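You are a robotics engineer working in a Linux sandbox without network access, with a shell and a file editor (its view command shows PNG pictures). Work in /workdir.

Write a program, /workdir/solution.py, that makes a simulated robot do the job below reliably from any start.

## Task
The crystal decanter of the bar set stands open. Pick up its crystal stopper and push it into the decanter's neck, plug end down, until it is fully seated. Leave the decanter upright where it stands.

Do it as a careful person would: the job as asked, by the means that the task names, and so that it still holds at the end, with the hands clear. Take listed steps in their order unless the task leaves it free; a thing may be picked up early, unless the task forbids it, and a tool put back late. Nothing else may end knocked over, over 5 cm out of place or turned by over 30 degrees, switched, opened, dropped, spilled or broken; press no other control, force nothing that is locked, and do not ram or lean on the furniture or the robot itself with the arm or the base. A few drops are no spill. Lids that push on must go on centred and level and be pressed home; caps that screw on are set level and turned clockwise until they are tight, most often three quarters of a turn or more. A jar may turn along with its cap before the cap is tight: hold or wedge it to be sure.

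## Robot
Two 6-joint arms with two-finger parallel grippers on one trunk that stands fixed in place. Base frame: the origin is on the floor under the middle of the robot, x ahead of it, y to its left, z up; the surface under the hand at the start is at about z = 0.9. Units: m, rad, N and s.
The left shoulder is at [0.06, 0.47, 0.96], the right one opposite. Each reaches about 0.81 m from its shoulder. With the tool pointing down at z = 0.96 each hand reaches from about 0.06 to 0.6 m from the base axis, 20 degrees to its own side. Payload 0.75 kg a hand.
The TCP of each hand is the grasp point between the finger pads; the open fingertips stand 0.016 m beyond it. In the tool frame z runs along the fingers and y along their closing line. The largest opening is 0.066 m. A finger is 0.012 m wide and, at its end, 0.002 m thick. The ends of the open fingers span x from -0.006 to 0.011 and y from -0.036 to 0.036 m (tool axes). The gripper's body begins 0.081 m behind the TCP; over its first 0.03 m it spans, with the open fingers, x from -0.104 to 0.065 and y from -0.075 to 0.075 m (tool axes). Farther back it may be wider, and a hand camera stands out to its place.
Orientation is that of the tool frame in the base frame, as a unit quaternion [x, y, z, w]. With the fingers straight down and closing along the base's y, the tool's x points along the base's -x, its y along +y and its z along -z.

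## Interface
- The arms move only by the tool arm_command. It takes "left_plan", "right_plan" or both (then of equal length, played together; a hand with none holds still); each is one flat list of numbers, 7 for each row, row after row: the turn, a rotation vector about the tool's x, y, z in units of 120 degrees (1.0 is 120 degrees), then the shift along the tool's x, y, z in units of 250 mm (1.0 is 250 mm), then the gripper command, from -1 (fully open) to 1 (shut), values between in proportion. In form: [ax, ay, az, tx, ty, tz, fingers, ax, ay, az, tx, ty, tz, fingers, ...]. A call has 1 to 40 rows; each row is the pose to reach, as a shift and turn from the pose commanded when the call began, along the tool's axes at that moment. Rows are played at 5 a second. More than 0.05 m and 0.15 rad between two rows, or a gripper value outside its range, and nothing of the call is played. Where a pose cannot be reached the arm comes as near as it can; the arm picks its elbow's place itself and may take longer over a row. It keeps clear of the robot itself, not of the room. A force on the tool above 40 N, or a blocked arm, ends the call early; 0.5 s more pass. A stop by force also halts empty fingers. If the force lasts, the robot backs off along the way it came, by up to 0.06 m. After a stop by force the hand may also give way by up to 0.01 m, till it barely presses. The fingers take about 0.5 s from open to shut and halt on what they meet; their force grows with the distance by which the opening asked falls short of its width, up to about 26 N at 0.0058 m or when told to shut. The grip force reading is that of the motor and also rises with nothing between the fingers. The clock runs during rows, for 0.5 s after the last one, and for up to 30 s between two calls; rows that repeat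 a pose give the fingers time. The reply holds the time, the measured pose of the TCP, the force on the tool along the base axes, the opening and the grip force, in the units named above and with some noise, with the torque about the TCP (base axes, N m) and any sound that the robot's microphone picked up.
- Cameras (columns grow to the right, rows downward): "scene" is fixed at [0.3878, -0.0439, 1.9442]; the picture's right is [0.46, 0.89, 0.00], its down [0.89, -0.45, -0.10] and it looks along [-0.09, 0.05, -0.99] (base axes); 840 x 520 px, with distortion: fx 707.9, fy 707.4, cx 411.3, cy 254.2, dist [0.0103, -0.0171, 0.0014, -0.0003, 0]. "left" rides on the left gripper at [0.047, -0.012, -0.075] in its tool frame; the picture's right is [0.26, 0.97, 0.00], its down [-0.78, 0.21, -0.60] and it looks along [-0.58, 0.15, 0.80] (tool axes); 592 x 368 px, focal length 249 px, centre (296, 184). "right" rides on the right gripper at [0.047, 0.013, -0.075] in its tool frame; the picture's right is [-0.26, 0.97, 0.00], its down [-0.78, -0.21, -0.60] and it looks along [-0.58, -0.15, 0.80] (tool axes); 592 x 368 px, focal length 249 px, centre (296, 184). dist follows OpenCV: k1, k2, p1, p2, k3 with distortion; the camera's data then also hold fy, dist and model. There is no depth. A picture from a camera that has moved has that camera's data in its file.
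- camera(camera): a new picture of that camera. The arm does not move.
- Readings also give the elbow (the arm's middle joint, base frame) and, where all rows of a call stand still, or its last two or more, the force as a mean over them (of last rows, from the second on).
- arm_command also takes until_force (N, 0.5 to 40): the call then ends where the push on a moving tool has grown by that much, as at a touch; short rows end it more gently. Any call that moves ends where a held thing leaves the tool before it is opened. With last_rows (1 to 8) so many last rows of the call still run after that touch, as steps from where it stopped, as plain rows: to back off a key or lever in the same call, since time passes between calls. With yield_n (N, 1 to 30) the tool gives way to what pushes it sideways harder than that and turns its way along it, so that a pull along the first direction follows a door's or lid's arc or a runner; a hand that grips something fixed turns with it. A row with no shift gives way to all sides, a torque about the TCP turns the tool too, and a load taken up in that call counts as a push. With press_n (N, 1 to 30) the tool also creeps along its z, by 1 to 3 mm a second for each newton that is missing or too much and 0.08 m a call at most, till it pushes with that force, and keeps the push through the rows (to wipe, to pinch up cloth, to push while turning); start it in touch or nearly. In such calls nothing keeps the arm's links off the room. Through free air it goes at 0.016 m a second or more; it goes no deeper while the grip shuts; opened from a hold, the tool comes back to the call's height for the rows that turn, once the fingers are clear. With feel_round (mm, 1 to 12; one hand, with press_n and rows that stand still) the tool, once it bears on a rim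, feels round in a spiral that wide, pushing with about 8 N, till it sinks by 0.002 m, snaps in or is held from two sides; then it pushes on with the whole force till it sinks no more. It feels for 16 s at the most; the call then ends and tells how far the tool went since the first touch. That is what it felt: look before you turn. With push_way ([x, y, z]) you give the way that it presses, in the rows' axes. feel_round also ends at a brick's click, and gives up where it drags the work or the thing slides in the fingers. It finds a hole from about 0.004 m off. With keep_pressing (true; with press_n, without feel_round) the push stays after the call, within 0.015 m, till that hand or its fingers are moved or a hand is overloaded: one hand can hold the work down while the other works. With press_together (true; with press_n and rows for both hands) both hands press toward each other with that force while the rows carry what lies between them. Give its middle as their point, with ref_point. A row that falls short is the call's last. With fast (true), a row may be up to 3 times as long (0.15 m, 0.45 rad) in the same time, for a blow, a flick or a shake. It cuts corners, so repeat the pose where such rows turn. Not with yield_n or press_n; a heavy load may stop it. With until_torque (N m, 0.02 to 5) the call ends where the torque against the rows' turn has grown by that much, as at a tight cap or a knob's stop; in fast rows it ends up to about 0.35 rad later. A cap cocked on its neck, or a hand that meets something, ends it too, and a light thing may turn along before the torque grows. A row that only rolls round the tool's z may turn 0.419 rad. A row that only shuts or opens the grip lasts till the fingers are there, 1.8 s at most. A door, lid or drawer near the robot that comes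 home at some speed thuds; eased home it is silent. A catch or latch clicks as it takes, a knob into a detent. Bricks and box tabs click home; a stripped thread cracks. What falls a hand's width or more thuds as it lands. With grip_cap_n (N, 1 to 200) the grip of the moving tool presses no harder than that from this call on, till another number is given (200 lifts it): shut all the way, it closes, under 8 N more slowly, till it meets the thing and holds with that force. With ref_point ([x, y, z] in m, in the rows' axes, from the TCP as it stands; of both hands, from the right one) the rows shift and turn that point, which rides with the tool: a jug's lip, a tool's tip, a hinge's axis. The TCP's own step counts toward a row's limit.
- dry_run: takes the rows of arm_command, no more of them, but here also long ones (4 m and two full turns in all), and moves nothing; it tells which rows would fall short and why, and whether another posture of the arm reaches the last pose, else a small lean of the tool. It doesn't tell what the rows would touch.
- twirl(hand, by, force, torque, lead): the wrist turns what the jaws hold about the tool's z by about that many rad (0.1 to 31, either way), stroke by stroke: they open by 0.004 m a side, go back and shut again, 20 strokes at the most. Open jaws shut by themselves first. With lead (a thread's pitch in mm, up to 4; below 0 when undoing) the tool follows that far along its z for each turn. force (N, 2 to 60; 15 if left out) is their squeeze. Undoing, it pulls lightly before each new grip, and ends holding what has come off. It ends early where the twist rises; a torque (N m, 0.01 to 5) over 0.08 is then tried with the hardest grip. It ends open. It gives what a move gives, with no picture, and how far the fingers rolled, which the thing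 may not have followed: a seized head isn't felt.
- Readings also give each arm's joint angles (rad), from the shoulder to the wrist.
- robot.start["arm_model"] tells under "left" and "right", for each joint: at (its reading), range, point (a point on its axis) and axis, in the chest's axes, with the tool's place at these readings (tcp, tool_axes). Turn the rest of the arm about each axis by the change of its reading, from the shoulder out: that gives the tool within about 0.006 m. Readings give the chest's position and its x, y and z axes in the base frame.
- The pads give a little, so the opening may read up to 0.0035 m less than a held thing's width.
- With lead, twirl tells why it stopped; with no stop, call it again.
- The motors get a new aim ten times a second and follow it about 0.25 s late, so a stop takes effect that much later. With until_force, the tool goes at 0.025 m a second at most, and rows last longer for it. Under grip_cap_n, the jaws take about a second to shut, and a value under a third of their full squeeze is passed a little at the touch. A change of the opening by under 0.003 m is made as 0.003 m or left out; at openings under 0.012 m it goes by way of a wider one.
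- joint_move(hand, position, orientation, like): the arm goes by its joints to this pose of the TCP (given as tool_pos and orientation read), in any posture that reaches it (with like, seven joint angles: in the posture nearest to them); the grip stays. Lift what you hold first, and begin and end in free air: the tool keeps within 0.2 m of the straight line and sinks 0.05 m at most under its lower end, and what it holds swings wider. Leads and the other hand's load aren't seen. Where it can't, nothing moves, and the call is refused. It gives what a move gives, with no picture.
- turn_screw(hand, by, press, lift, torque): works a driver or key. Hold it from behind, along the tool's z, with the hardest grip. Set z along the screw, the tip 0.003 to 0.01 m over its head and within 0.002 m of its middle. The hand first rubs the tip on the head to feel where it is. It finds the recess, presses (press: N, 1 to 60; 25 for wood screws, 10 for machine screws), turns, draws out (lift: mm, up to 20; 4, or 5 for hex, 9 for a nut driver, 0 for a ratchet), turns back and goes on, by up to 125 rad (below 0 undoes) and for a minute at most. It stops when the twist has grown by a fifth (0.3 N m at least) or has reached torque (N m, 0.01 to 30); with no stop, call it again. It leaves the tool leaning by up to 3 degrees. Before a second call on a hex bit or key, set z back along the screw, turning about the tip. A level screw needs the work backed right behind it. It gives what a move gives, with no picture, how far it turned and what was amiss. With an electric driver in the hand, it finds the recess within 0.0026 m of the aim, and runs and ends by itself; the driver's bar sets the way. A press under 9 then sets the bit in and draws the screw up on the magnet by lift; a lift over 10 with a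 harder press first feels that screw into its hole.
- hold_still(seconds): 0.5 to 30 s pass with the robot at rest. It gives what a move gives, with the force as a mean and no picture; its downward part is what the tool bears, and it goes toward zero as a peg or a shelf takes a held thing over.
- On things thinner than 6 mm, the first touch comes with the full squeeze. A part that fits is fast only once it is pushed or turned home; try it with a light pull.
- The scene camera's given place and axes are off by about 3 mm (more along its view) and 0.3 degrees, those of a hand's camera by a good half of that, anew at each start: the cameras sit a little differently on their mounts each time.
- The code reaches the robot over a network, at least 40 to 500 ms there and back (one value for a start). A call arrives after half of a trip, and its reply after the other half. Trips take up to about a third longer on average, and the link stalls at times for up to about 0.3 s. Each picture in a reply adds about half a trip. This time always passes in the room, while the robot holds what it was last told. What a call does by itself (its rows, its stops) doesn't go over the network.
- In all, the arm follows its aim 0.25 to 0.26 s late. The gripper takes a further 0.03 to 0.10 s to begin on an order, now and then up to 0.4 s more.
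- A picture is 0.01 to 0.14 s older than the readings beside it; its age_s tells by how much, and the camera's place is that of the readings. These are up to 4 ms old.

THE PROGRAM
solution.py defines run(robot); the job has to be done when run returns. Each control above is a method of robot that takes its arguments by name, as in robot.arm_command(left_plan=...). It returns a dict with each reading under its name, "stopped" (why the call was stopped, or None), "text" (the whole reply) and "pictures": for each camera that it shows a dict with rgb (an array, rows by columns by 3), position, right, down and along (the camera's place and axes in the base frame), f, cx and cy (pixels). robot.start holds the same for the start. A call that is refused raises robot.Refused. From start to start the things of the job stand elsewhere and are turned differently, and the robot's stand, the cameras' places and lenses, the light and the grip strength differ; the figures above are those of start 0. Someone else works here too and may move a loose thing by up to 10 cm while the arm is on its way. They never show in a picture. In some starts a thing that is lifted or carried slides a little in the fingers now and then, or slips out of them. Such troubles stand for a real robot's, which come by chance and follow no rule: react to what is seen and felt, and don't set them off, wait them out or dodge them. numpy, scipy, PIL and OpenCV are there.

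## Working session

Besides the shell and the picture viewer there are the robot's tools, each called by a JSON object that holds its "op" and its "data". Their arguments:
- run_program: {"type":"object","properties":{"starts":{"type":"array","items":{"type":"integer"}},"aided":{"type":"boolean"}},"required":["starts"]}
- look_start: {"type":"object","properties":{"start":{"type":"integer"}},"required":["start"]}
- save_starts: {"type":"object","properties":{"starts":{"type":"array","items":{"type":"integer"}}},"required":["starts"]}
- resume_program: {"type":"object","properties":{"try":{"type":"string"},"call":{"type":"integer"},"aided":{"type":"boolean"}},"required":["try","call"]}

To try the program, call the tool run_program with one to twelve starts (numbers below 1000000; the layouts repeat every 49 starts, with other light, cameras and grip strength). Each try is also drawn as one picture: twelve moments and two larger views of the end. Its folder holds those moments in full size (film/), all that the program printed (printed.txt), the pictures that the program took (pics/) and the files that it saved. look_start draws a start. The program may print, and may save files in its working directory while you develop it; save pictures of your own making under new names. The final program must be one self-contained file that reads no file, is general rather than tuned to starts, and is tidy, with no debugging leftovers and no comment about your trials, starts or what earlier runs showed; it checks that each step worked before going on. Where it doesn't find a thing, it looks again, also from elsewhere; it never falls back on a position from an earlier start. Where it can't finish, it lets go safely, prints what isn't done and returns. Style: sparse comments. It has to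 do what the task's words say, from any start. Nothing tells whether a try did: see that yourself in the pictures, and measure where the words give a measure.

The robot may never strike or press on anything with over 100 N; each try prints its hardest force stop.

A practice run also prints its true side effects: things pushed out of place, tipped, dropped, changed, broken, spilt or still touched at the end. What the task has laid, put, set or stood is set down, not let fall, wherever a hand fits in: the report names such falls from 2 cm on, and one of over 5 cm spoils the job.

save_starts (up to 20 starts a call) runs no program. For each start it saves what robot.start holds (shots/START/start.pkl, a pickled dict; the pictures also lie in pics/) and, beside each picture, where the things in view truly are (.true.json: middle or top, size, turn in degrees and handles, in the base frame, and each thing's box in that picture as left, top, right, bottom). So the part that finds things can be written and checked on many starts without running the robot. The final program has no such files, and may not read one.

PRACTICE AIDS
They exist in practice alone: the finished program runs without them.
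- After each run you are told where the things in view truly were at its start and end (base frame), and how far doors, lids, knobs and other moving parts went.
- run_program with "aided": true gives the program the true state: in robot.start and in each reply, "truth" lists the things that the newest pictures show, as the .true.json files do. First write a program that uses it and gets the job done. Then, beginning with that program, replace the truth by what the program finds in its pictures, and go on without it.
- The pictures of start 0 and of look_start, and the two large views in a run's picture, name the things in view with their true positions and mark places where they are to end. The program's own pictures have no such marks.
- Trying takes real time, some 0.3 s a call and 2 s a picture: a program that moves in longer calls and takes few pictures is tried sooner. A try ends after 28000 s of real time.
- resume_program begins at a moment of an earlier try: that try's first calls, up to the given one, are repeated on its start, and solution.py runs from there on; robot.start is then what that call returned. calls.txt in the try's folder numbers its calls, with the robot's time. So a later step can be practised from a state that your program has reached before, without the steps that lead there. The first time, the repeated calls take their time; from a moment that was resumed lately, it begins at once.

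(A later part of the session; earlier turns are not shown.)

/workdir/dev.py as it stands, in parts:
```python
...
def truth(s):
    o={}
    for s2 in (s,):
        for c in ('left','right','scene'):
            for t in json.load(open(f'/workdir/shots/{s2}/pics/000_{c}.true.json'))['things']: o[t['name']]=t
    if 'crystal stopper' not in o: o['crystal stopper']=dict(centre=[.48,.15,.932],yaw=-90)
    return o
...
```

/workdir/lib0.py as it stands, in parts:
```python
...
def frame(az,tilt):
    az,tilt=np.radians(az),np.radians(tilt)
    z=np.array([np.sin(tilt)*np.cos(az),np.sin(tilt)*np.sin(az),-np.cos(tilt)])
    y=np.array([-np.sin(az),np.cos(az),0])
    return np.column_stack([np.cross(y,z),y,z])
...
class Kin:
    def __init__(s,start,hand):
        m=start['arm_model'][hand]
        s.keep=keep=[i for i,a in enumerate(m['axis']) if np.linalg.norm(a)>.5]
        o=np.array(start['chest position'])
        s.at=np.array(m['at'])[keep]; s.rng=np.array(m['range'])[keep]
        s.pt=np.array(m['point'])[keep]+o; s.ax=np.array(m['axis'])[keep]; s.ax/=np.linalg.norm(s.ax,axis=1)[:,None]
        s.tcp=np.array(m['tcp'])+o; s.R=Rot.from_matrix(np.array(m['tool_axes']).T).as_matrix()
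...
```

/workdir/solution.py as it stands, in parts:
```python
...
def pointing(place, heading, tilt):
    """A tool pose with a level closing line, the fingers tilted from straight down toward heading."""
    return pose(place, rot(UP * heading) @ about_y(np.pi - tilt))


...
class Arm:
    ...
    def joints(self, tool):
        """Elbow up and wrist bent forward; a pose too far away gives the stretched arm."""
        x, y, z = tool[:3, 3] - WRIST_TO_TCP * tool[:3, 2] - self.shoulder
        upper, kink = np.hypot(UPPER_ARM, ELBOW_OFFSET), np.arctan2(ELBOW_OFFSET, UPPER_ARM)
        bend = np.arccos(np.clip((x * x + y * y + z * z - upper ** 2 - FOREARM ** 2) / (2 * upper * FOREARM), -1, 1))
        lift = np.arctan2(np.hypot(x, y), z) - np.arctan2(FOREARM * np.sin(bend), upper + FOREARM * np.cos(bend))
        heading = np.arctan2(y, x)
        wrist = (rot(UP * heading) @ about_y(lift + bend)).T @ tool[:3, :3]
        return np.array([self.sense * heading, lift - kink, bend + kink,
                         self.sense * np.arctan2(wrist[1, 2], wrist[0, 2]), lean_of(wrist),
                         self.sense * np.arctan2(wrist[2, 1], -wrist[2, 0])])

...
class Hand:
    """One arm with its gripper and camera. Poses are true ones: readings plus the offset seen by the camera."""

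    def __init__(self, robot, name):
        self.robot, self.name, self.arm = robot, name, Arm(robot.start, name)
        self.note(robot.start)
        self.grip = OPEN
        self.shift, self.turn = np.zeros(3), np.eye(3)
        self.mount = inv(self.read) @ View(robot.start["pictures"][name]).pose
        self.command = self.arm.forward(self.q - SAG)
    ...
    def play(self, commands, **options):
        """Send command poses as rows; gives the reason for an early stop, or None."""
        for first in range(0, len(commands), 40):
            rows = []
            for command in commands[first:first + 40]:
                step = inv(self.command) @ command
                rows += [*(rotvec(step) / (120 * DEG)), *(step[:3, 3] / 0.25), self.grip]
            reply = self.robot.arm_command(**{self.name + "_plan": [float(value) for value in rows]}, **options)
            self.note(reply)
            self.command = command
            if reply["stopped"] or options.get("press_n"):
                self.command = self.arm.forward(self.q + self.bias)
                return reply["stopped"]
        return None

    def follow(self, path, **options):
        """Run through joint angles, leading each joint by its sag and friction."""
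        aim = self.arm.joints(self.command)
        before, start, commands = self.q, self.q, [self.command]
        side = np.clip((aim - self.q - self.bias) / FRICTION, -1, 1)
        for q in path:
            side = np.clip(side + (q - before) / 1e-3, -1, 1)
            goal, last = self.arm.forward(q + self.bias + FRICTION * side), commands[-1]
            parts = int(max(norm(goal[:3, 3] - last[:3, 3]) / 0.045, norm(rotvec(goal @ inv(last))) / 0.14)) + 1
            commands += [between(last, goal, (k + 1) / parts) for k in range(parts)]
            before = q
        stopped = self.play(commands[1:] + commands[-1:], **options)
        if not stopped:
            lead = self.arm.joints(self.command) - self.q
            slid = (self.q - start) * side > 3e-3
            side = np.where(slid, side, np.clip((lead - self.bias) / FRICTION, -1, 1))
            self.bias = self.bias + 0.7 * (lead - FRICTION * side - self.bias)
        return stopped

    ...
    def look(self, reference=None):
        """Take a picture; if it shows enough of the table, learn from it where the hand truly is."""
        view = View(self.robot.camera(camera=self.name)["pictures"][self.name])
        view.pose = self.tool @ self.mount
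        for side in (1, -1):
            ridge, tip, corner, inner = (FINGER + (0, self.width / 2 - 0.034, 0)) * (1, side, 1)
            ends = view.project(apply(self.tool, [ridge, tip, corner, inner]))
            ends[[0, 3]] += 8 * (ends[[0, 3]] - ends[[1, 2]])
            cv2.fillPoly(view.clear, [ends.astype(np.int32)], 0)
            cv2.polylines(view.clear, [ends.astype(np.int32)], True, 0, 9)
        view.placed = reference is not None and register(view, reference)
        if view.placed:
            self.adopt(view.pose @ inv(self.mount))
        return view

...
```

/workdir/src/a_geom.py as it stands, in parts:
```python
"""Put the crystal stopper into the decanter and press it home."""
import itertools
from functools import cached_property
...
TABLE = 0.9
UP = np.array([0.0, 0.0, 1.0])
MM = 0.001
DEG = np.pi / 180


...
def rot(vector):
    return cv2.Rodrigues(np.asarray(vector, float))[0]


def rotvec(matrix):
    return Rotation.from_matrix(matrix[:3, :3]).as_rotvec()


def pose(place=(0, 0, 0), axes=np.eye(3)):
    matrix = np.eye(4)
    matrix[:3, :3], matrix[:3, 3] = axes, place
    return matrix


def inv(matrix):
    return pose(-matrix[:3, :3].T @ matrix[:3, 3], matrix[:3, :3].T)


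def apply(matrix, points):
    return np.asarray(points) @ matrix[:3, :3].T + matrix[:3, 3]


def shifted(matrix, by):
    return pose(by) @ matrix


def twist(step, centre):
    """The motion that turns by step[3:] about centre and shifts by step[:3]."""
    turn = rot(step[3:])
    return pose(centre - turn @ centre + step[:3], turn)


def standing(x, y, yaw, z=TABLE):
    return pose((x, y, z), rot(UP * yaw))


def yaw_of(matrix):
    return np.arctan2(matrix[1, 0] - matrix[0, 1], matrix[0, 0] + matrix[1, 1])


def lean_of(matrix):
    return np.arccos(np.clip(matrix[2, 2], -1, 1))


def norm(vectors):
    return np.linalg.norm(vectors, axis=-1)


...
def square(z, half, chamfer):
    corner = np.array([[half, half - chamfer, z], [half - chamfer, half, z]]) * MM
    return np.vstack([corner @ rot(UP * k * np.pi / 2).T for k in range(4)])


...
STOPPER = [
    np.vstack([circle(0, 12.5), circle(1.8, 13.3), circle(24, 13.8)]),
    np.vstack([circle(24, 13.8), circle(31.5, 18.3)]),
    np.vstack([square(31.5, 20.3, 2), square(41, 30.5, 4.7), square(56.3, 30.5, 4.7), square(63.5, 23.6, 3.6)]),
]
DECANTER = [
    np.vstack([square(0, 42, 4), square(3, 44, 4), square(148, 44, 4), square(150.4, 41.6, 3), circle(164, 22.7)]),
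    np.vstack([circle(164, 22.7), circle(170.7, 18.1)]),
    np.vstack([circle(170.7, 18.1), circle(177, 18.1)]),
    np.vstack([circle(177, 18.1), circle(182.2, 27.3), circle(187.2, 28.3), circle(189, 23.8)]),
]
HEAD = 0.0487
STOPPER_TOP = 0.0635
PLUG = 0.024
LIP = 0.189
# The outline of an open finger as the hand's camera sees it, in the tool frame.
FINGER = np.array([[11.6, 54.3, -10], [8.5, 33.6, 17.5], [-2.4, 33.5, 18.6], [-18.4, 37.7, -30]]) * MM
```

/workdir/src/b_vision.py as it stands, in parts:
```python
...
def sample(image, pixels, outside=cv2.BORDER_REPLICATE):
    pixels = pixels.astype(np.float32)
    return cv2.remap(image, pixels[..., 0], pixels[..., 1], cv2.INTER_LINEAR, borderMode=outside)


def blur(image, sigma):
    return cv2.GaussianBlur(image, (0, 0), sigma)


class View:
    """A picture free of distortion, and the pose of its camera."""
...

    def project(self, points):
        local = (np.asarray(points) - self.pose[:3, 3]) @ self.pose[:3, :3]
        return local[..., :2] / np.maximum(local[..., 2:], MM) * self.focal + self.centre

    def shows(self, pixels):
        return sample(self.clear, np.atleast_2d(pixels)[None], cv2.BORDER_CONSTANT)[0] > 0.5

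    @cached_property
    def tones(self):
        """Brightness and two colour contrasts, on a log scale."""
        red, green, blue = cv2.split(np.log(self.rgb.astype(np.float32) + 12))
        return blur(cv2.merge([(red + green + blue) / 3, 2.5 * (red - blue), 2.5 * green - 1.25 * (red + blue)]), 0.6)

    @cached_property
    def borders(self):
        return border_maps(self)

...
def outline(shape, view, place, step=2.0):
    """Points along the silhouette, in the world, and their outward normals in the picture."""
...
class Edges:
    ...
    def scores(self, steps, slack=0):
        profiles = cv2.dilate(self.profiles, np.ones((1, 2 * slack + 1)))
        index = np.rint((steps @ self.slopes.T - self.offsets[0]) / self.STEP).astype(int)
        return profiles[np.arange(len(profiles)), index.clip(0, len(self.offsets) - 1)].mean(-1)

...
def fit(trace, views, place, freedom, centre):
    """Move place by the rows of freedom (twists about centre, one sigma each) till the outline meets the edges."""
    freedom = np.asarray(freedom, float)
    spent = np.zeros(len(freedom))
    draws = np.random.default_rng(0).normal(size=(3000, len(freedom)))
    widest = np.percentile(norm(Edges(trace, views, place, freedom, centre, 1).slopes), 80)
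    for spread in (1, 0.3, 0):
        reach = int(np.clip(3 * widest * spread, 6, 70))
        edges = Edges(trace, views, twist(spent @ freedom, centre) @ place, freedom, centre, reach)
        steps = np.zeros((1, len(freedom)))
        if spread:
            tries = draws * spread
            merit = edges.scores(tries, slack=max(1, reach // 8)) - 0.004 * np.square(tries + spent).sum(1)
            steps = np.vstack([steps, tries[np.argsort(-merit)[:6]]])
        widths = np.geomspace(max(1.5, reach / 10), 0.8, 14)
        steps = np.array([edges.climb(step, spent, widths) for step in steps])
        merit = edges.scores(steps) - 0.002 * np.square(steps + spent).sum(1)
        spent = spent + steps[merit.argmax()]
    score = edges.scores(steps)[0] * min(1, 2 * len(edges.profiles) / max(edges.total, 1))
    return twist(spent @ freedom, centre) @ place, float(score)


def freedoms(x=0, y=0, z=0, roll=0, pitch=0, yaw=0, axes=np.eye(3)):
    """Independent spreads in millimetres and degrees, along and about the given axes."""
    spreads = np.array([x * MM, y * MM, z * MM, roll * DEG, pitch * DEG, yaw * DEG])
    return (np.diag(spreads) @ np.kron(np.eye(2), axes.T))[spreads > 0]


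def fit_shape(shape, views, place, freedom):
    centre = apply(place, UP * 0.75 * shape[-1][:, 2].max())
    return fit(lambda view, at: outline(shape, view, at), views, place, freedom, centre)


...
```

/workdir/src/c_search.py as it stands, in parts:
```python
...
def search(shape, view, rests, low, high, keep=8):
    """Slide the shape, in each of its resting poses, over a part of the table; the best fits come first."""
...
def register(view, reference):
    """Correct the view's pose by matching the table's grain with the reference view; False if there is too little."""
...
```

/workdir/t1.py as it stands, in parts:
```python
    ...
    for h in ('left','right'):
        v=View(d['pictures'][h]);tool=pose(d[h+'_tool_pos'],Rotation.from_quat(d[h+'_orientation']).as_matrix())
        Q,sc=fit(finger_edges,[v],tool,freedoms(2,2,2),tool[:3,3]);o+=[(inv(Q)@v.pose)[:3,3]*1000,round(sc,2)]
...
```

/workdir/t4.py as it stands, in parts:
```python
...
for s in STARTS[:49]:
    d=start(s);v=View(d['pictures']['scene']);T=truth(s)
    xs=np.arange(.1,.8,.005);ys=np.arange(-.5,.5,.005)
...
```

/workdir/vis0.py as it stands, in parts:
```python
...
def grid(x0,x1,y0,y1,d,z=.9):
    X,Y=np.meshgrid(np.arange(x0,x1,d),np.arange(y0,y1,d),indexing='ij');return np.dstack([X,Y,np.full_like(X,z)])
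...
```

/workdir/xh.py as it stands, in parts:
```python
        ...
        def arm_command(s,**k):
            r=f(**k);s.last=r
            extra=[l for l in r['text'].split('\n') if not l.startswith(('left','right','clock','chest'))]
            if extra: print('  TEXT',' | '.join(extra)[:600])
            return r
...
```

```bash
cd /workdir && cp -r src src_v0 && python3 - <<'E'
import re
a=open('src/a_geom.py').read()
a=a.replace('''UP = np.array([0.0, 0.0, 1.0])
MM = 0.001
DEG = np.pi / 180
''','''AHEAD, LEFT, UP = np.eye(3)
MM = 0.001
DEG = np.pi / 180


class Trouble(Exception):
    """A step did not work out."""
''')
a=a.replace('''def rotvec(matrix):
    return Rotation.from_matrix(matrix[:3, :3]).as_rotvec()


def pose(place=(0, 0, 0), axes=np.eye(3)):
    matrix = np.eye(4)
    matrix[:3, :3], matrix[:3, 3] = axes, place
    return matrix
''','''def rotvec(matrix):
    return Rotation.from_matrix(matrix[:3, :3]).as_rotvec()


def about(axis, angles):
    angles, cross = np.asarray(angles)[..., None, None], np.cross(np.eye(3), axis)
    return np.eye(3) + np.sin(angles) * cross + (1 - np.cos(angles)) * (cross @ cross)


def pose(place=(0, 0, 0), axes=np.eye(3)):
    matrix = np.zeros(np.broadcast_shapes(np.shape(place)[:-1], axes.shape[:-2]) + (4, 4))
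    matrix[..., :3, :3], matrix[..., :3, 3], matrix[..., 3, 3] = axes, place, 1
    return matrix
''')
a=a.replace('''    return np.asarray(points) @ matrix[:3, :3].T + matrix[:3, 3]
''','''    return np.asarray(points) @ matrix[:3, :3].T + matrix[:3, 3]


def turned(axis, angles):
    return pose(axes=about(axis, angles))
''')
a=a.replace('''def standing(x, y, yaw, z=TABLE):
    return pose((x, y, z), rot(UP * yaw))


def yaw_of(matrix):
    return np.arctan2(matrix[1, 0] - matrix[0, 1], matrix[0, 0] + matrix[1, 1])


def lean_of(matrix):
    return np.arccos(np.clip(matrix[2, 2], -1, 1))
''','''def backed(tool, by):
    return tool @ pose(-UP * by)


def lean_of(matrix):
    return np.arccos(np.clip(matrix[..., 2, 2], -1, 1))
''')
a=a.replace('''HEAD = 0.0487
STOPPER_TOP = 0.0635
PLUG = 0.024
LIP = 0.189
''','''HEAD = 0.0487
HEAD_WIDTH = 0.061
LIP = 0.189
SEAT_DEPTH = 0.0218
QUARTERS = turned(UP, np.arange(4) * np.pi / 2)
''')
a+='''

def resting(lean, step, span=360):
    """Poses on the table with this lean, every step degrees of yaw, the middle of the head over the origin."""
    place = turned(LEFT, lean * DEG) @ pose(-UP * HEAD)
    place = shifted(place, UP * (TABLE - apply(place, np.vstack(STOPPER))[:, 2].min()))
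    return turned(UP, np.arange(0, span, step) * DEG) @ place


UPRIGHT = resting(0, 7.5, 90)
FALLEN = np.vstack([resting(180, 7.5, 90), resting(66.3, 10), resting(90, 10)])
'''
open('src/a_geom.py','w').write(a)
b=open('src/b_vision.py').read()
b=b.replace('''    score = edges.scores(steps)[0] * min(1, 2 * len(edges.profiles) / max(edges.total, 1))
''','''    score = edges.scores(steps)[merit.argmax()] * min(1, len(edges.profiles) / np.clip(edges.total / 2, 1, 80))
''')
b=b.replace('''    @cached_property
    def tones(self):''','''    def cover(self, mask, shape, place):
        """Blank the shape's silhouette, with a small margin, in a mask of this view."""
        for part in shape:
            hull = cv2.convexHull(self.project(apply(place, part)).clip(-5000, 5000).astype(np.int32))
            cv2.fillConvexPoly(mask, hull, 0)
            cv2.polylines(mask, [hull], True, 0, 7)
        return mask

    @cached_property
    def tones(self):''')
b=b.replace('''def fit_shape(shape, views, place, freedom):
    centre = apply(place, UP * 0.75 * shape[-1][:, 2].max())
    return fit(lambda view, at: outline(shape, view, at), views, place, freedom, centre)
''','''def middle_of(shape, place):
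    return apply(place, UP * (HEAD if shape is STOPPER else 0.55 * LIP))


def fit_shape(shape, views, place, freedom):
    return fit(lambda view, at: outline(shape, view, at), views, place, freedom, middle_of(shape, place))
''')
open('src/b_vision.py','w').write(b)
E
cat > src/d_arm.py <<'E'


# ---------------------------------------------------------------- arms

OPEN, SHUT = -1.0, 1.0
UPPER_ARM, ELBOW_OFFSET, FOREARM, WRIST_TO_TCP = 0.3, 0.0596, 0.3, 0.2
# Half the dead band that friction gives each joint, and how far gravity lets each sink (rad).
FRICTION = np.array([3.5, 14, 5, 4, 5, 5]) * 1e-3
SAG = np.array([0, 14, 6, 0, 1, 0]) * 1e-3
# Spheres (x, y, z, radius) round the open fingers, the gripper with its camera, and the wrist.
FINGER_SPHERES = np.array([(3, 37, 10, 8), (0, 43, -10, 14), (-5, 50, -35, 20), (-8, 55, -62, 24)])
HAND_SPHERES = np.vstack([
    FINGER_SPHERES, FINGER_SPHERES * (1, -1, 1, 1),
    [(x, y, -100, 30) for x in (-78, -20, 38) for y in (-50, 0, 50)],
    [(47, 0, -80, 30), (-115, 0, -105, 38), (0, 0, -150, 50), (0, 0, -200, 50)],
]) * MM


def pointing(place, heading, tilt):
    """A tool pose with a level closing line, the fingers tilted from straight down toward heading."""
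    return pose(place, about(UP, heading) @ about(LEFT, np.pi - tilt))


def between(first, second, share):
    step = np.r_[second[:3, 3] - first[:3, 3], rotvec(second @ inv(first))]
    return twist(step * share, first[:3, 3]) @ first


def eased(seconds):
    count = int(5 * seconds) + 2
    shares = np.arange(1, count + 1) / count
    return shares - 0.7 * np.sin(2 * np.pi * shares) / (2 * np.pi)


class Arm:
    """Kinematics of one arm: waist, shoulder, elbow and a spherical wrist. Takes stacks of poses, too."""

    def __init__(self, start, name):
        model = start["arm_model"][name]
        self.shoulder = np.add(model["point"][1], start["chest position"])
        self.sense = np.sign(model["axis"][0][2])
        self.limits = np.delete(np.array(model["range"]), 2, axis=0)

    def chain(self, q):
        """The tool's pose and the elbow's place."""
        q = np.moveaxis(q, -1, 0)
        upper = about(UP, self.sense * q[0]) @ about(LEFT, q[1])
        fore = upper @ about(LEFT, q[2])
        axes = fore @ about(UP, self.sense * q[3]) @ about(LEFT, q[4]) @ about(UP, self.sense * q[5])
        elbow = self.shoulder + upper @ np.array([ELBOW_OFFSET, 0, UPPER_ARM])
        return pose(elbow + FOREARM * fore[..., 2] + WRIST_TO_TCP * axes[..., 2], axes), elbow

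    def forward(self, q):
        return self.chain(q)[0]

    def joints(self, tool):
        """Elbow up and wrist bent forward; a pose too far away gives the stretched arm."""
        x, y, z = np.moveaxis(tool[..., :3, 3] - WRIST_TO_TCP * tool[..., :3, 2] - self.shoulder, -1, 0)
        upper, kink = np.hypot(UPPER_ARM, ELBOW_OFFSET), np.arctan2(ELBOW_OFFSET, UPPER_ARM)
        bend = np.arccos(np.clip((x * x + y * y + z * z - upper ** 2 - FOREARM ** 2) / (2 * upper * FOREARM), -1, 1))
        lift = np.arctan2(np.hypot(x, y), z) - np.arctan2(FOREARM * np.sin(bend), upper + FOREARM * np.cos(bend))
        heading = np.arctan2(y, x)
        wrist = about(LEFT, -lift - bend) @ about(UP, -heading) @ tool[..., :3, :3]
        return np.stack([self.sense * heading, lift - kink, bend + kink,
                         self.sense * np.arctan2(wrist[..., 1, 2], wrist[..., 0, 2]), lean_of(wrist),
                         self.sense * np.arctan2(wrist[..., 2, 1], -wrist[..., 2, 0])], -1)

    def ease(self, q):
        """The least margin, in rad, that these angles leave to the joints' stops and to the singular postures."""
        stops = np.minimum(q - self.limits[:, 0], self.limits[:, 1] - q).min(-1)
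        return np.minimum(stops, np.minimum(0.6 * (q[..., 2] - 0.42), q[..., 4] - 0.2))


class Hand:
    """One arm with its gripper and camera. Poses are true ones: readings plus the offset seen by the camera."""

    def __init__(self, robot, name):
        self.robot, self.name, self.arm = robot, name, Arm(robot.start, name)
        self.note(robot.start)
        self.grip, self.held, self.snapped = OPEN, None, False
        self.shift, self.turn = np.zeros(3), np.eye(3)
        self.mount, self.mount_known = inv(self.read) @ View(robot.start["pictures"][name]).pose, False
        self.bias = -SAG
        self.command = self.arm.forward(self.q + self.bias)

    def note(self, reply):
        axes = Rotation.from_quat(reply[self.name + "_orientation"]).as_matrix()
        self.read = pose(reply[self.name + "_tool_pos"], axes)
        self.q = self.arm.joints(self.read)
        self.width = reply[self.name + "_width"]

    @property
    def tool(self):
        return pose(self.read[:3, 3] + self.shift, self.turn @ self.read[:3, :3])

    @property
    def gripping(self):
        return self.grip == SHUT and self.width > 0.5 * HEAD_WIDTH

    def as_read(self, tool):
        return pose(tool[..., :3, 3] - self.shift, self.turn.T @ tool[..., :3, :3])

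    def joints(self, tool):
        return self.arm.joints(self.as_read(tool))

    def spheres(self, q):
        """Centres and radii of spheres round the hand and the forearm at these joint angles."""
        tool, elbow = self.arm.chain(q)
        hand = HAND_SPHERES[:, :3] @ np.swapaxes(self.turn @ tool[..., :3, :3], -1, -2) + tool[..., None, :3, 3]
        wrist = hand[..., -1:, :]
        forearm = wrist + (elbow[..., None, :] - wrist) * np.array([[0.2], [0.4], [0.6]])
        return np.concatenate([hand, forearm], -2) + self.shift, np.r_[HAND_SPHERES[:, 3], [0.045] * 3]

    def play(self, commands, **options):
        """Send command poses as rows; gives the reason for an early stop, or None."""
        for first in range(0, len(commands), 40):
            rows = []
            for command in commands[first:first + 40]:
                step = inv(self.command) @ command
                rows += [*(rotvec(step) / (120 * DEG)), *(step[:3, 3] / 0.25), self.grip]
            reply = self.robot.arm_command(**{self.name + "_plan": [float(value) for value in rows]}, **options)
            self.note(reply)
            self.snapped |= bool(re.search(r"heard:.*(snap|click)", reply["text"]))
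            self.command = self.arm.forward(self.q + self.bias) if reply["stopped"] or options else command
            if self.held is not None and not self.gripping:
                self.held = None
                raise Trouble("the stopper slipped out of the fingers")
            if reply["stopped"]:
                return reply["stopped"]
        return None

    def follow(self, path, touching=False):
        """Run through joint angles, leading each joint by its sag and friction."""
        before, start, commands = self.q, self.q, [self.command]
        side = np.clip((self.arm.joints(self.command) - self.q - self.bias) / FRICTION, -1, 1)
        for q in path:
            side = np.clip(side + (q - before) / 1e-3, -1, 1)
            goal, last = self.arm.forward(q + self.bias + FRICTION * side), commands[-1]
            parts = int(max(norm(goal[:3, 3] - last[:3, 3]) / 0.045, norm(rotvec(goal @ inv(last))) / 0.14)) + 1
            commands += [between(last, goal, (k + 1) / parts) for k in range(parts)]
            before = q
        stopped = self.play(commands[1:] + commands[-1:])
        if touching:
            return
        if stopped:
            raise Trouble(f"the {self.name} arm was stopped ({stopped})")
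        lead = self.arm.joints(self.command) - self.q
        slid = (self.q - start) * side > 3e-3
        side = np.where(slid, side, np.clip((lead - self.bias) / FRICTION, -1, 1))
        self.bias = self.bias + np.clip(0.7 * (lead - FRICTION * side - self.bias), -FRICTION, FRICTION)

    def line(self, tool, speed=0.05, touching=False):
        start, goal = self.read, self.as_read(tool)
        seconds = max(norm(goal[:3, 3] - start[:3, 3]) / speed, norm(rotvec(goal @ inv(start))) / 0.3)
        path = self.arm.joints(np.array([between(start, goal, share) for share in eased(seconds)]))
        if self.arm.ease(path[-1]) < min(-0.05, self.arm.ease(self.q)):
            raise Trouble(f"the {self.name} arm is at the end of its reach")
        self.follow(path, touching)

    def settle(self, tool, weights, tries=5):
        """Creep up on a pose till the miss along the base axes, times the weights, is under a millimetre."""
        for _ in range(tries):
            miss = tool[:3, 3] - self.tool[:3, 3]
            if norm(np.dot(weights, miss)) < MM and norm(rotvec(tool @ inv(self.tool))) < 0.8 * DEG:
                return
            self.line(tool, 0.04)

    def relax(self):
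        """Stop pushing, without moving."""
        neutral = self.arm.forward(self.q + self.bias)
        self.play([between(self.command, neutral, share) for share in (0.25, 0.5, 0.75, 1, 1)])

    def set_grip(self, grip):
        self.grip, self.held = grip, None
        self.play([self.command] * 5)

    def push_down(self, force, **options):
        way = self.command[:3, :3].T @ self.turn.T @ -UP
        self.play([self.command] * 15, press_n=force, push_way=way.tolist(), **options)

    def look(self, reference=None):
        """Take a picture; if it shows enough of the table, learn from it where the hand truly is."""
        view = View(self.robot.camera(camera=self.name)["pictures"][self.name])
        view.pose = self.tool @ self.mount
        if self.grip == OPEN and not self.mount_known:
            tool, score = fit(finger_edges, [view], self.tool, freedoms(2, 2, 2), self.tool[:3, 3])
            if score > 0.25:
                self.mount, self.mount_known = inv(tool) @ view.pose, True
                view.pose = self.tool @ self.mount
        for side in (1, -1):
            ends = view.project(apply(self.tool, (FINGER + LEFT * (self.width / 2 - 0.034)) * (1, side, 1)))
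            ends[[0, 3]] += 8 * (ends[[0, 3]] - ends[[1, 2]])
            cv2.fillPoly(view.clear, [ends.astype(np.int32)], 0)
            cv2.polylines(view.clear, [ends.astype(np.int32)], True, 0, 9)
        if self.held is not None:
            self.check_hold(view)
        view.placed = reference is not None and register(view, reference)
        if view.placed:
            tool = view.pose @ inv(self.mount)
            self.shift, self.turn = tool[:3, 3] - self.read[:3, 3], tool[:3, :3] @ self.read[:3, :3].T
        return view

    def check_hold(self, view):
        """Measure how the stopper sits in the fingers, and blank it in the view."""
        tool = self.tool
        fits = []
        for slide, pivot in ((2, 3), (5, 8), (8, 16)):
            freedom = freedoms(slide, 1, slide, 1, pivot, 1, axes=tool[:3, :3])
            fits.append(fit_shape(STOPPER, [view], tool @ self.held, freedom))
        place, score = max(fits, key=lambda item: item[1])
        if score > 0.2:
            self.held = inv(tool) @ place
        view.cover(view.clear, STOPPER, tool @ self.held)
E
sed -i 's/^import itertools$/import itertools\nimport re/' src/a_geom.py
cat > src/e_plan.py <<'E'


# ---------------------------------------------------------------- planning

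CELL = 0.005
GRID = np.stack(np.meshgrid(np.arange(0.1, 0.9, CELL), np.arange(-0.6, 0.6, CELL), [TABLE], indexing="ij"), -1)[:, :, 0]
CLUTTER_HEIGHT = 0.12
HOVER = 0.012
APPROACH = 0.06
REGRASP_COST = 1.0
# The stopper in the tool frame, for each angle between its axis and the fingers.
HOLDS = np.array([inv(pointing(UP * HEAD, 0, angle * DEG)) for angle in range(-140, 141, 5)])


def distances(mask):
    return cv2.distanceTransform(np.pad(mask, 1).astype(np.uint8), cv2.DIST_L2, 5)[1:-1, 1:-1] * CELL


def lookup(grid, points):
    index = np.rint((points[..., :2] - GRID[0, 0, :2]) / CELL).astype(int).clip(0, np.array(grid.shape) - 1)
    return grid[index[..., 0], index[..., 1]]


class Room:
    """What is known of the table: the decanter, the loose stopper, bare wood and clutter."""

    def __init__(self):
        self.decanter = self.stopper = None
        self.bare = np.zeros(GRID.shape[:2])
        self.uncluttered = np.ones(GRID.shape[:2])

    def chart(self, view):
        """Map the bare wood that joins up with the decanter's stand, and the clutter beyond it."""
        pixels = view.project(GRID)
        ours = np.ones_like(view.clear)
        for shape, place in ((DECANTER, self.decanter), (STOPPER, self.stopper)):
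            if place is not None:
                view.cover(ours, shape, place)
        ours = sample(cv2.erode(ours, np.ones((7, 7))), pixels) < 0.5
        wood = sample(view.wood * (1 - view.busy), pixels, cv2.BORDER_CONSTANT) > 0.5
        near = (norm(GRID - self.decanter[:3, 3]) < 0.12) & (GRID[..., 0] > self.decanter[0, 3] - 0.04)
        hue = sample(blur(view.tones, 2), pixels)[..., 2]
        wood &= np.abs(hue - np.median(hue[near & (wood | ours)])) < 0.12
        wood |= ours & (distances(~wood) < 0.05) & np.maximum.accumulate(wood & ~ours)
        labels = cv2.connectedComponents(cv2.medianBlur(wood.astype(np.uint8), 7))[1]
        bare = np.isin(labels, labels[near]) & (labels > 0)
        self.bare = distances(bare)
        self.uncluttered = distances(bare | ours | (~np.maximum.accumulate(bare) & (GRID[..., 0] < 0.45)))

    def gaps(self, centres, radii):
        """The least gap between spheres and the decanter, and the least height over the table."""
        height = centres[..., 2] - TABLE
        if self.decanter is None:
            return (height - radii - LIP).min(-1), (height - radii).min(-1)
        across = norm(centres[..., :2] - self.decanter[:2, 3])
        gaps = [np.hypot(np.maximum(across - radius, 0), np.maximum(height - top, 0)) - radii
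                for radius, top in ((0.06, 0.152), (0.029, LIP))]
        return np.minimum(*gaps).min(-1), (height - radii).min(-1)

    def doubt(self, centres, radii):
        """How deep the spheres may reach into clutter, whose height is not known."""
        beside = radii + 0.01 - lookup(self.uncluttered, centres)
        return np.minimum(beside, TABLE + CLUTTER_HEIGHT + radii - centres[..., 2]).clip(0).max(-1)

    def strain(self, hand, tools):
        """The cost of tool poses: high near the arm's limits and near things, infinite where they can't be taken."""
        cost = np.full(tools.shape[:-2], np.inf)
        able = lean_of(tools) > 114 * DEG
        q = hand.joints(tools[able])
        ease = hand.arm.ease(q)
        able[able], q, ease = ease > 0.1, q[ease > 0.1], ease[ease > 0.1]
        centres, radii = hand.spheres(q)
        gap, height = self.gaps(centres, radii)
        body = (centres[..., 2] - radii - TABLE)[:, 2 * len(FINGER_SPHERES):].min(-1)
        gap = np.minimum(gap, 2 * body)
        value = (0.12 / (ease - 0.07)) ** 2 + (0.015 / np.maximum(gap, MM)) ** 2 + 8 * self.doubt(centres, radii)
        cost[able] = np.where((gap > 0.008) & (height > 0.002), value, np.inf)
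        return cost

    def route(self, hand, goal):
        """Joint angles to pass on the way to a tool pose: the shortest of some raised and drawn-in ways that is clear."""
        ends = []
        for tool in (hand.tool, goal):
            inward = (hand.arm.shoulder - tool[:3, 3]) * (1, 1, 0)
            q = hand.joints(pose([UP * rise + inward * share for rise in (0, 0.05, 0.12, 0.2) for share in (0, 0.12, 0.3)]) @ tool)
            ends.append(q[(hand.arm.ease(q) > 0.05) | (np.arange(len(q)) == 0)])
        routes = np.array([[hand.q, first, second, ends[1][0]] for first, second in itertools.product(*ends)])
        steps = np.diff(routes, axis=1)
        q = (routes[:, :-1, None] + steps[:, :, None] * np.linspace(0, 1, 20)[:, None]).reshape(len(routes), -1, 6)
        centres, radii = hand.spheres(q)
        if hand.held is not None:
            load = hand.arm.forward(q) @ hand.held @ np.array([[0, 0, HEAD, 1], [0, 0, 0.012, 1]]).T
            centres = np.concatenate([centres, np.swapaxes(load, -1, -2)[..., :3] + hand.shift], -2)
            radii = np.r_[radii, 0.04, 0.016]
        gap = np.minimum(*self.gaps(centres, radii))
        if hand.held is None and self.stopper is not None:
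            gap = np.minimum(gap, (norm(centres - middle_of(STOPPER, self.stopper)) - radii - 0.04).min(-1))
        shortfall = np.minimum(gap[:, [0, -1]].min(1), 0.04) - gap.min(1)
        length = norm(steps * (1, 1, 1, 0.3, 0.3, 0.1)).sum(1) + 0.05 * (norm(steps) > 0.01).sum(1)
        cost = length + 100 * shortfall.clip(0) + 40 * (0.04 - gap).clip(0).mean(1) + 10 * self.doubt(centres, radii).max(1)
        if shortfall[cost.argmin()] > 0.02 and gap[cost.argmin()].min() < 0.005:
            raise Trouble(f"the {hand.name} arm has no clear way")
        return routes[cost.argmin()]

    def grasps(self, stoppers, hold):
        """Tool poses for each of the head's four sides, kept off the table."""
        tools = stoppers[..., None, :, :] @ QUARTERS @ inv(hold)
        tools[..., 2, 3] = np.maximum(tools[..., 2, 3], TABLE + 0.024)
        return tools

    def grasp_costs(self, hand, stoppers, hold):
        tools = self.grasps(stoppers, hold)
        cost = self.strain(hand, tools) + 0.3 * ((np.pi - lean_of(tools)) / (50 * DEG)) ** 4
        cost[np.abs(tools[..., 2, 1]) > 0.45] = np.inf
        able = np.isfinite(cost)
        cost[able] = np.maximum(cost[able], self.strain(hand, backed(tools[able], APPROACH)))
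        return cost

    def insertion(self, hand, hold):
        """The cost of inserting with this hold, and the stopper's pose with its foot level with the lip."""
        mouths = pose(self.decanter[:3, 3] + UP * LIP) @ turned(UP, np.arange(0, 360, 5) * DEG)
        angle = np.arctan2(-hold[0, 2], -hold[2, 2]) / DEG
        cost = self.strain(hand, shifted(mouths, UP * HOVER) @ inv(hold)) + 0.5 * ((angle - 35) / 25) ** 2
        cost = cost + 0.3 * np.square(hand.joints(mouths @ inv(hold))[:, 5])
        return cost.min(), mouths[cost.argmin()]

    def stands(self):
        """Where the stopper could be set down."""
        spots = GRID[::6, ::6].reshape(-1, 3)
        spots = spots[(lookup(self.bare, spots) > 0.045) & (norm(spots - self.decanter[:3, 3]) > 0.115)]
        spots = spots[np.argsort(norm(spots - self.decanter[:3, 3]))[:120]]
        rests = resting(0, 15, 90)
        if self.stopper is not None and lean_of(self.stopper) > 120 * DEG:
            rests = np.vstack([rests, resting(90, 30)])
        return (pose(spots * (1, 1, 0))[:, None] @ rests).reshape(-1, 4, 4)


class Plan:
    """The cheapest chain of grasps and set-downs that ends with the stopper over the decanter's mouth."""

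    def __init__(self, room, hands):
        self.room, self.stands = room, room.stands()
        self.options = list(itertools.product(hands, HOLDS))
        direct = np.array([room.insertion(*option)[0] for option in self.options])
        costs = np.array([room.grasp_costs(hand, self.stands, hold).min(-1) for hand, hold in self.options])
        self.rest = REGRASP_COST + (0.03 / lookup(room.bare, self.stands[:, :3, 3]).clip(0.03)) ** 2
        self.onward = direct
        for _ in range(3):
            self.after_stand = self.rest + (costs + self.onward[:, None]).min(0, initial=np.inf)
            self.onward = np.minimum(direct, (costs + self.after_stand).min(1, initial=np.inf))

    def grasp(self, stopper):
        """The hand to take the stopper with, and the tool's pose in the stopper's frame."""
        costs = np.array([self.room.grasp_costs(hand, stopper, hold) for hand, hold in self.options]) + self.onward[:, None]
        option, side = np.unravel_index(costs.argmin(), costs.shape)
        if not np.isfinite(costs.min()):
            raise Trouble("no hand can get at the stopper")
        hand, hold = self.options[option]
        return hand, inv(stopper) @ self.room.grasps(stopper, hold)[side]

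    def stand(self, hand):
        """Where to set the held stopper down for another grasp; None if it had better go straight to the decanter."""
        costs = self.room.grasp_costs(hand, self.stands, hand.held) + self.after_stand[:, None]
        direct = self.room.insertion(hand, hand.held)[0]
        if not np.isfinite(min(direct, costs.min(initial=np.inf))):
            raise Trouble("the stopper can't be brought to the decanter")
        if direct <= costs.min(initial=np.inf):
            return None
        stand, side = np.unravel_index(costs.argmin(), costs.shape)
        return self.stands[stand] @ QUARTERS[side]
E
cat >> dev.py <<'E'
def standing(x,y,yaw,z=TABLE): return pose((x,y,z),rot(UP*yaw))
def yaw_of(m): return np.arctan2(m[1,0]-m[0,1],m[0,0]+m[1,1])
class FakeRobot:
    def __init__(s,n): s.start=start(n)
E
cat > t6.py <<'E'
from dev import *
import sys
ims=[]
for s in range(int(sys.argv[1]),49,2):
    r=FakeRobot(s);T=truth(s);v=View(r.start['pictures']['scene'])
    if s==25: T['crystal stopper']['centre']=[.53,.15]
    room=Room();t=T['crystal decanter'];room.decanter=standing(*t['centre'][:2],t['yaw']*DEG);room.stopper=standing(*T['crystal stopper']['centre'][:2],0)
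    room.chart(v)
    hands=[Hand(r,n) for n in ('left','right')]
    t0=time.time();P=Plan(room,hands);t1=time.time()-t0
    S=room.stopper;o=''
    for k in range(3):
        try: h,g=P.grasp(S)
        except Trouble as e: o+=str(e);break
        h.held=inv(g);tool=S@g
        o+=' | %s tilt %.0f head %.0f ease %.2f gap %.0f'%(h.name,180-lean_of(tool)/DEG,np.arctan2(-tool[0,1],tool[1,1])/DEG,h.arm.ease(h.joints(tool)),room.gaps(*h.spheres(h.joints(tool)))[0]*1000)
        S=P.stand(h)
        if S is None:
            c,m=room.insertion(h,h.held);o+=' => insert ease %.2f cost %.1f'%(h.arm.ease(h.joints(shifted(m,UP*HOVER)@g)),c);break
        o+=' -> (%.2f %.2f) ease %.2f'%(*S[:2,3],h.arm.ease(h.joints(S@g)))
    print(s,room.decanter[:2,3],len(P.stands),'%.1fs'%t1,o,flush=True)
E
(python3 t6.py 0 > o0.txt & python3 t6.py 1 > o1.txt; wait); sort -n o0.txt o1.txt
```

```text
0 [ 0.43 -0.12] 720 0.8s  | left tilt 20 head 90 ease 0.67 gap 122 -> (0.31 0.09) ease 0.71 | right tilt 35 head 60 ease 0.50 gap 77 => insert ease 0.47 cost 0.2
1 [ 0.37 -0.06] 678 0.5s  | left tilt 50 head -90 ease 0.73 gap 134 => insert ease 0.34 cost 0.5
2 [ 0.48 -0.14] 690 0.5s  | left tilt 20 head -0 ease 0.66 gap 197 -> (0.40 0.09) ease 0.67 | right tilt 40 head 45 ease 0.39 gap 77 => insert ease 0.46 cost 0.2
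3 [0.5  0.04] 594 0.5s  | left tilt 50 head -0 ease 0.44 gap 33 => insert ease 0.32 cost 0.5
4 [ 0.32 -0.06] 720 0.6s  | left tilt 45 head -90 ease 0.65 gap 122 => insert ease 0.34 cost 0.4
5 [ 0.3  -0.06] 720 0.7s  | left tilt 40 head -90 ease 0.72 gap 157 => insert ease 0.30 cost 0.4
6 [ 0.33 -0.02] 516 0.5s  | left tilt 40 head -90 ease 0.65 gap 75 => insert ease 0.37 cost 0.3
7 [ 0.41 -0.09] 468 0.4s  | left tilt 55 head -0 ease 0.62 gap 155 => insert ease 0.23 cost 1.0
8 [0.47 0.05] 720 0.6s  | left tilt 45 head -90 ease 0.73 gap 30 => insert ease 0.35 cost 0.4
9 [0.4  0.01] 720 0.6s  | left tilt 45 head -90 ease 0.68 gap 16 => insert ease 0.42 cost 0.3
10 [ 0.38 -0.08] 720 0.5s  | left tilt 50 head -90 ease 0.67 gap 102 => insert ease 0.25 cost 0.7
11 [ 0.45 -0.09] 720 0.5s  | left tilt 20 head -0 ease 0.66 gap 147 -> (0.40 0.12) ease 0.69 | right tilt 45 head 45 ease 0.33 gap 39 => insert ease 0.51 cost 0.3
12 [ 0.42 -0.06] 720 0.6s  | left tilt 55 head -90 ease 0.75 gap 136 => insert ease 0.31 cost 0.7
13 [ 0.46 -0.02] 720 0.6s  | left tilt 50 head -0 ease 0.59 gap 41 => insert ease 0.27 cost 0.6
14 [ 0.38 -0.06] 696 0.6s  | left tilt 50 head -90 ease 0.59 gap 77 => insert ease 0.32 cost 0.5
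15 [ 0.34 -0.03] 630 0.6s  | left tilt 45 head -90 ease 0.68 gap 66 => insert ease 0.40 cost 0.3
16 [ 0.46 -0.14] 720 0.6s  | left tilt 20 head -0 ease 0.67 gap 148 -> (0.37 0.09) ease 0.70 | right tilt 40 head 45 ease 0.44 gap 83 => insert ease 0.51 cost 0.2
17 [0.32 0.03] 534 0.5s  | left tilt 40 head -90 ease 0.65 gap 38 => insert ease 0.54 cost 0.2
18 [ 0.39 -0.03] 594 0.5s  | left tilt 45 head -90 ease 0.79 gap 135 => insert ease 0.32 cost 0.4
19 [ 0.38 -0.09] 720 0.6s  | left tilt 55 head -90 ease 0.83 gap 218 => insert ease 0.28 cost 0.7
20 [ 0.31 -0.05] 372 0.4s  | left tilt 45 head -90 ease 0.59 gap 75 => insert ease 0.39 cost 0.3
21 [ 0.45 -0.1 ] 720 0.6s  | left tilt 15 head 90 ease 0.81 gap 198 -> (0.31 0.09) ease 0.68 | right tilt 35 head 60 ease 0.50 gap 76 => insert ease 0.40 cost 0.3
22 [ 0.37 -0.12] 720 0.6s  | left tilt 20 head 180 ease 0.67 gap 131 -> (0.34 0.12) ease 0.65 | right tilt 40 head 45 ease 0.37 gap 63 => insert ease 0.64 cost 0.2
23 [ 0.47 -0.02] 720 0.6s  | left tilt 55 head -90 ease 0.75 gap 96 => insert ease 0.31 cost 0.7
24 [ 0.45 -0.08] 720 0.6s  | left tilt 60 head -90 ease 0.78 gap 207 => insert ease 0.23 cost 1.2
25 [ 0.49 -0.06] 720 0.5s  | left tilt 25 head -0 ease 0.48 gap 74 -> (0.43 0.12) ease 0.59 | right tilt 50 head 45 ease 0.33 gap 34 => insert ease 0.42 cost 0.4
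26 [ 0.4  -0.01] 720 0.6s  | left tilt 45 head -90 ease 0.68 gap 29 => insert ease 0.37 cost 0.4
27 [ 0.42 -0.14] 720 0.5s  | left tilt 20 head -0 ease 0.56 gap 153 -> (0.40 0.09) ease 0.67 | right tilt 40 head 45 ease 0.39 gap 52 => insert ease 0.60 cost 0.2
28 [ 0.46 -0.03] 720 0.6s  | left tilt 55 head -90 ease 0.75 gap 106 => insert ease 0.32 cost 0.7
29 [0.44 0.05] 720 0.5s  | left tilt 45 head -90 ease 0.67 gap 27 => insert ease 0.45 cost 0.3
30 [ 0.44 -0.09] 306 0.3s  | left tilt 20 head -0 ease 0.66 gap 153 -> (0.40 0.12) ease 0.69 | right tilt 45 head 45 ease 0.33 gap 40 => insert ease 0.53 cost 0.3
31 [ 0.5  -0.18] 720 0.5s  | left tilt 25 head -0 ease 0.48 gap 141 -> (0.43 0.06) ease 0.59 | right tilt 40 head 45 ease 0.43 gap 83 => insert ease 0.48 cost 0.2
32 [ 0.46 -0.2 ] 720 0.5s  | right tilt 50 head 90 ease 0.28 gap 29 => insert ease 0.54 cost 0.4
33 [ 0.35 -0.16] 720 0.6s  | left tilt 15 head -0 ease 0.73 gap 168 -> (0.31 0.09) ease 0.77 | right tilt 35 head 45 ease 0.47 gap 73 => insert ease 0.68 cost 0.2
34 [ 0.38 -0.11] 720 0.5s  | left tilt 60 head -90 ease 0.79 gap 182 => insert ease 0.30 cost 0.9
35 [ 0.37 -0.16] 720 0.6s  | left tilt 15 head -0 ease 0.73 gap 169 -> (0.31 0.09) ease 0.77 | right tilt 35 head 45 ease 0.47 gap 86 => insert ease 0.65 cost 0.2
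36 [ 0.32 -0.13] 720 0.6s  | left tilt 55 head -0 ease 0.69 gap 138 => insert ease 0.25 cost 0.9
37 [ 0.42 -0.  ] 720 0.5s  | left tilt 45 head -90 ease 0.72 gap 115 => insert ease 0.33 cost 0.4
38 [ 0.51 -0.08] 720 0.5s  | left tilt 20 head -0 ease 0.56 gap 91 -> (0.40 0.12) ease 0.72 | right tilt 45 head 60 ease 0.36 gap 59 => insert ease 0.32 cost 0.4
39 [0.35 0.05] 546 0.4s  | left tilt 35 head -90 ease 0.80 gap 56 => insert ease 0.48 cost 0.2
40 [ 0.36 -0.14] 720 0.5s  | left tilt 20 head -0 ease 0.55 gap 96 -> (0.37 0.09) ease 0.70 | right tilt 40 head 30 ease 0.37 gap 53 => insert ease 0.69 cost 0.2
41 [ 0.46 -0.02] 720 0.5s  | left tilt 55 head -90 ease 0.68 gap 48 => insert ease 0.33 cost 0.6
42 [ 0.41 -0.14] 720 0.6s  | left tilt 15 head -0 ease 0.83 gap 204 -> (0.34 0.09) ease 0.72 | right tilt 35 head 45 ease 0.43 gap 76 => insert ease 0.56 cost 0.2
43 [ 0.43 -0.09] 720 0.6s  | left tilt 60 head -90 ease 0.71 gap 113 => insert ease 0.25 cost 1.0
44 [ 0.42 -0.11] 720 0.5s  | left tilt 25 head -0 ease 0.48 gap 73 -> (0.40 0.09) ease 0.61 | right tilt 40 head 30 ease 0.31 gap 48 => insert ease 0.54 cost 0.2
45 [ 0.35 -0.2 ] 720 0.8s  | right tilt 40 head 90 ease 0.32 gap 17 => insert ease 0.79 cost 0.2
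46 [ 0.29 -0.07] 624 0.6s  | left tilt 45 head -0 ease 0.73 gap 31 => insert ease 0.36 cost 0.4
47 [ 0.38 -0.11] 720 0.6s  | left tilt 15 head 90 ease 0.73 gap 146 -> (0.31 0.12) ease 0.75 | right tilt 35 head 60 ease 0.39 gap 56 => insert ease 0.56 cost 0.2
48 [0.45 0.02] 720 0.6s  | left tilt 45 head -0 ease 0.50 gap 46 => insert ease 0.34 cost 0.4
```

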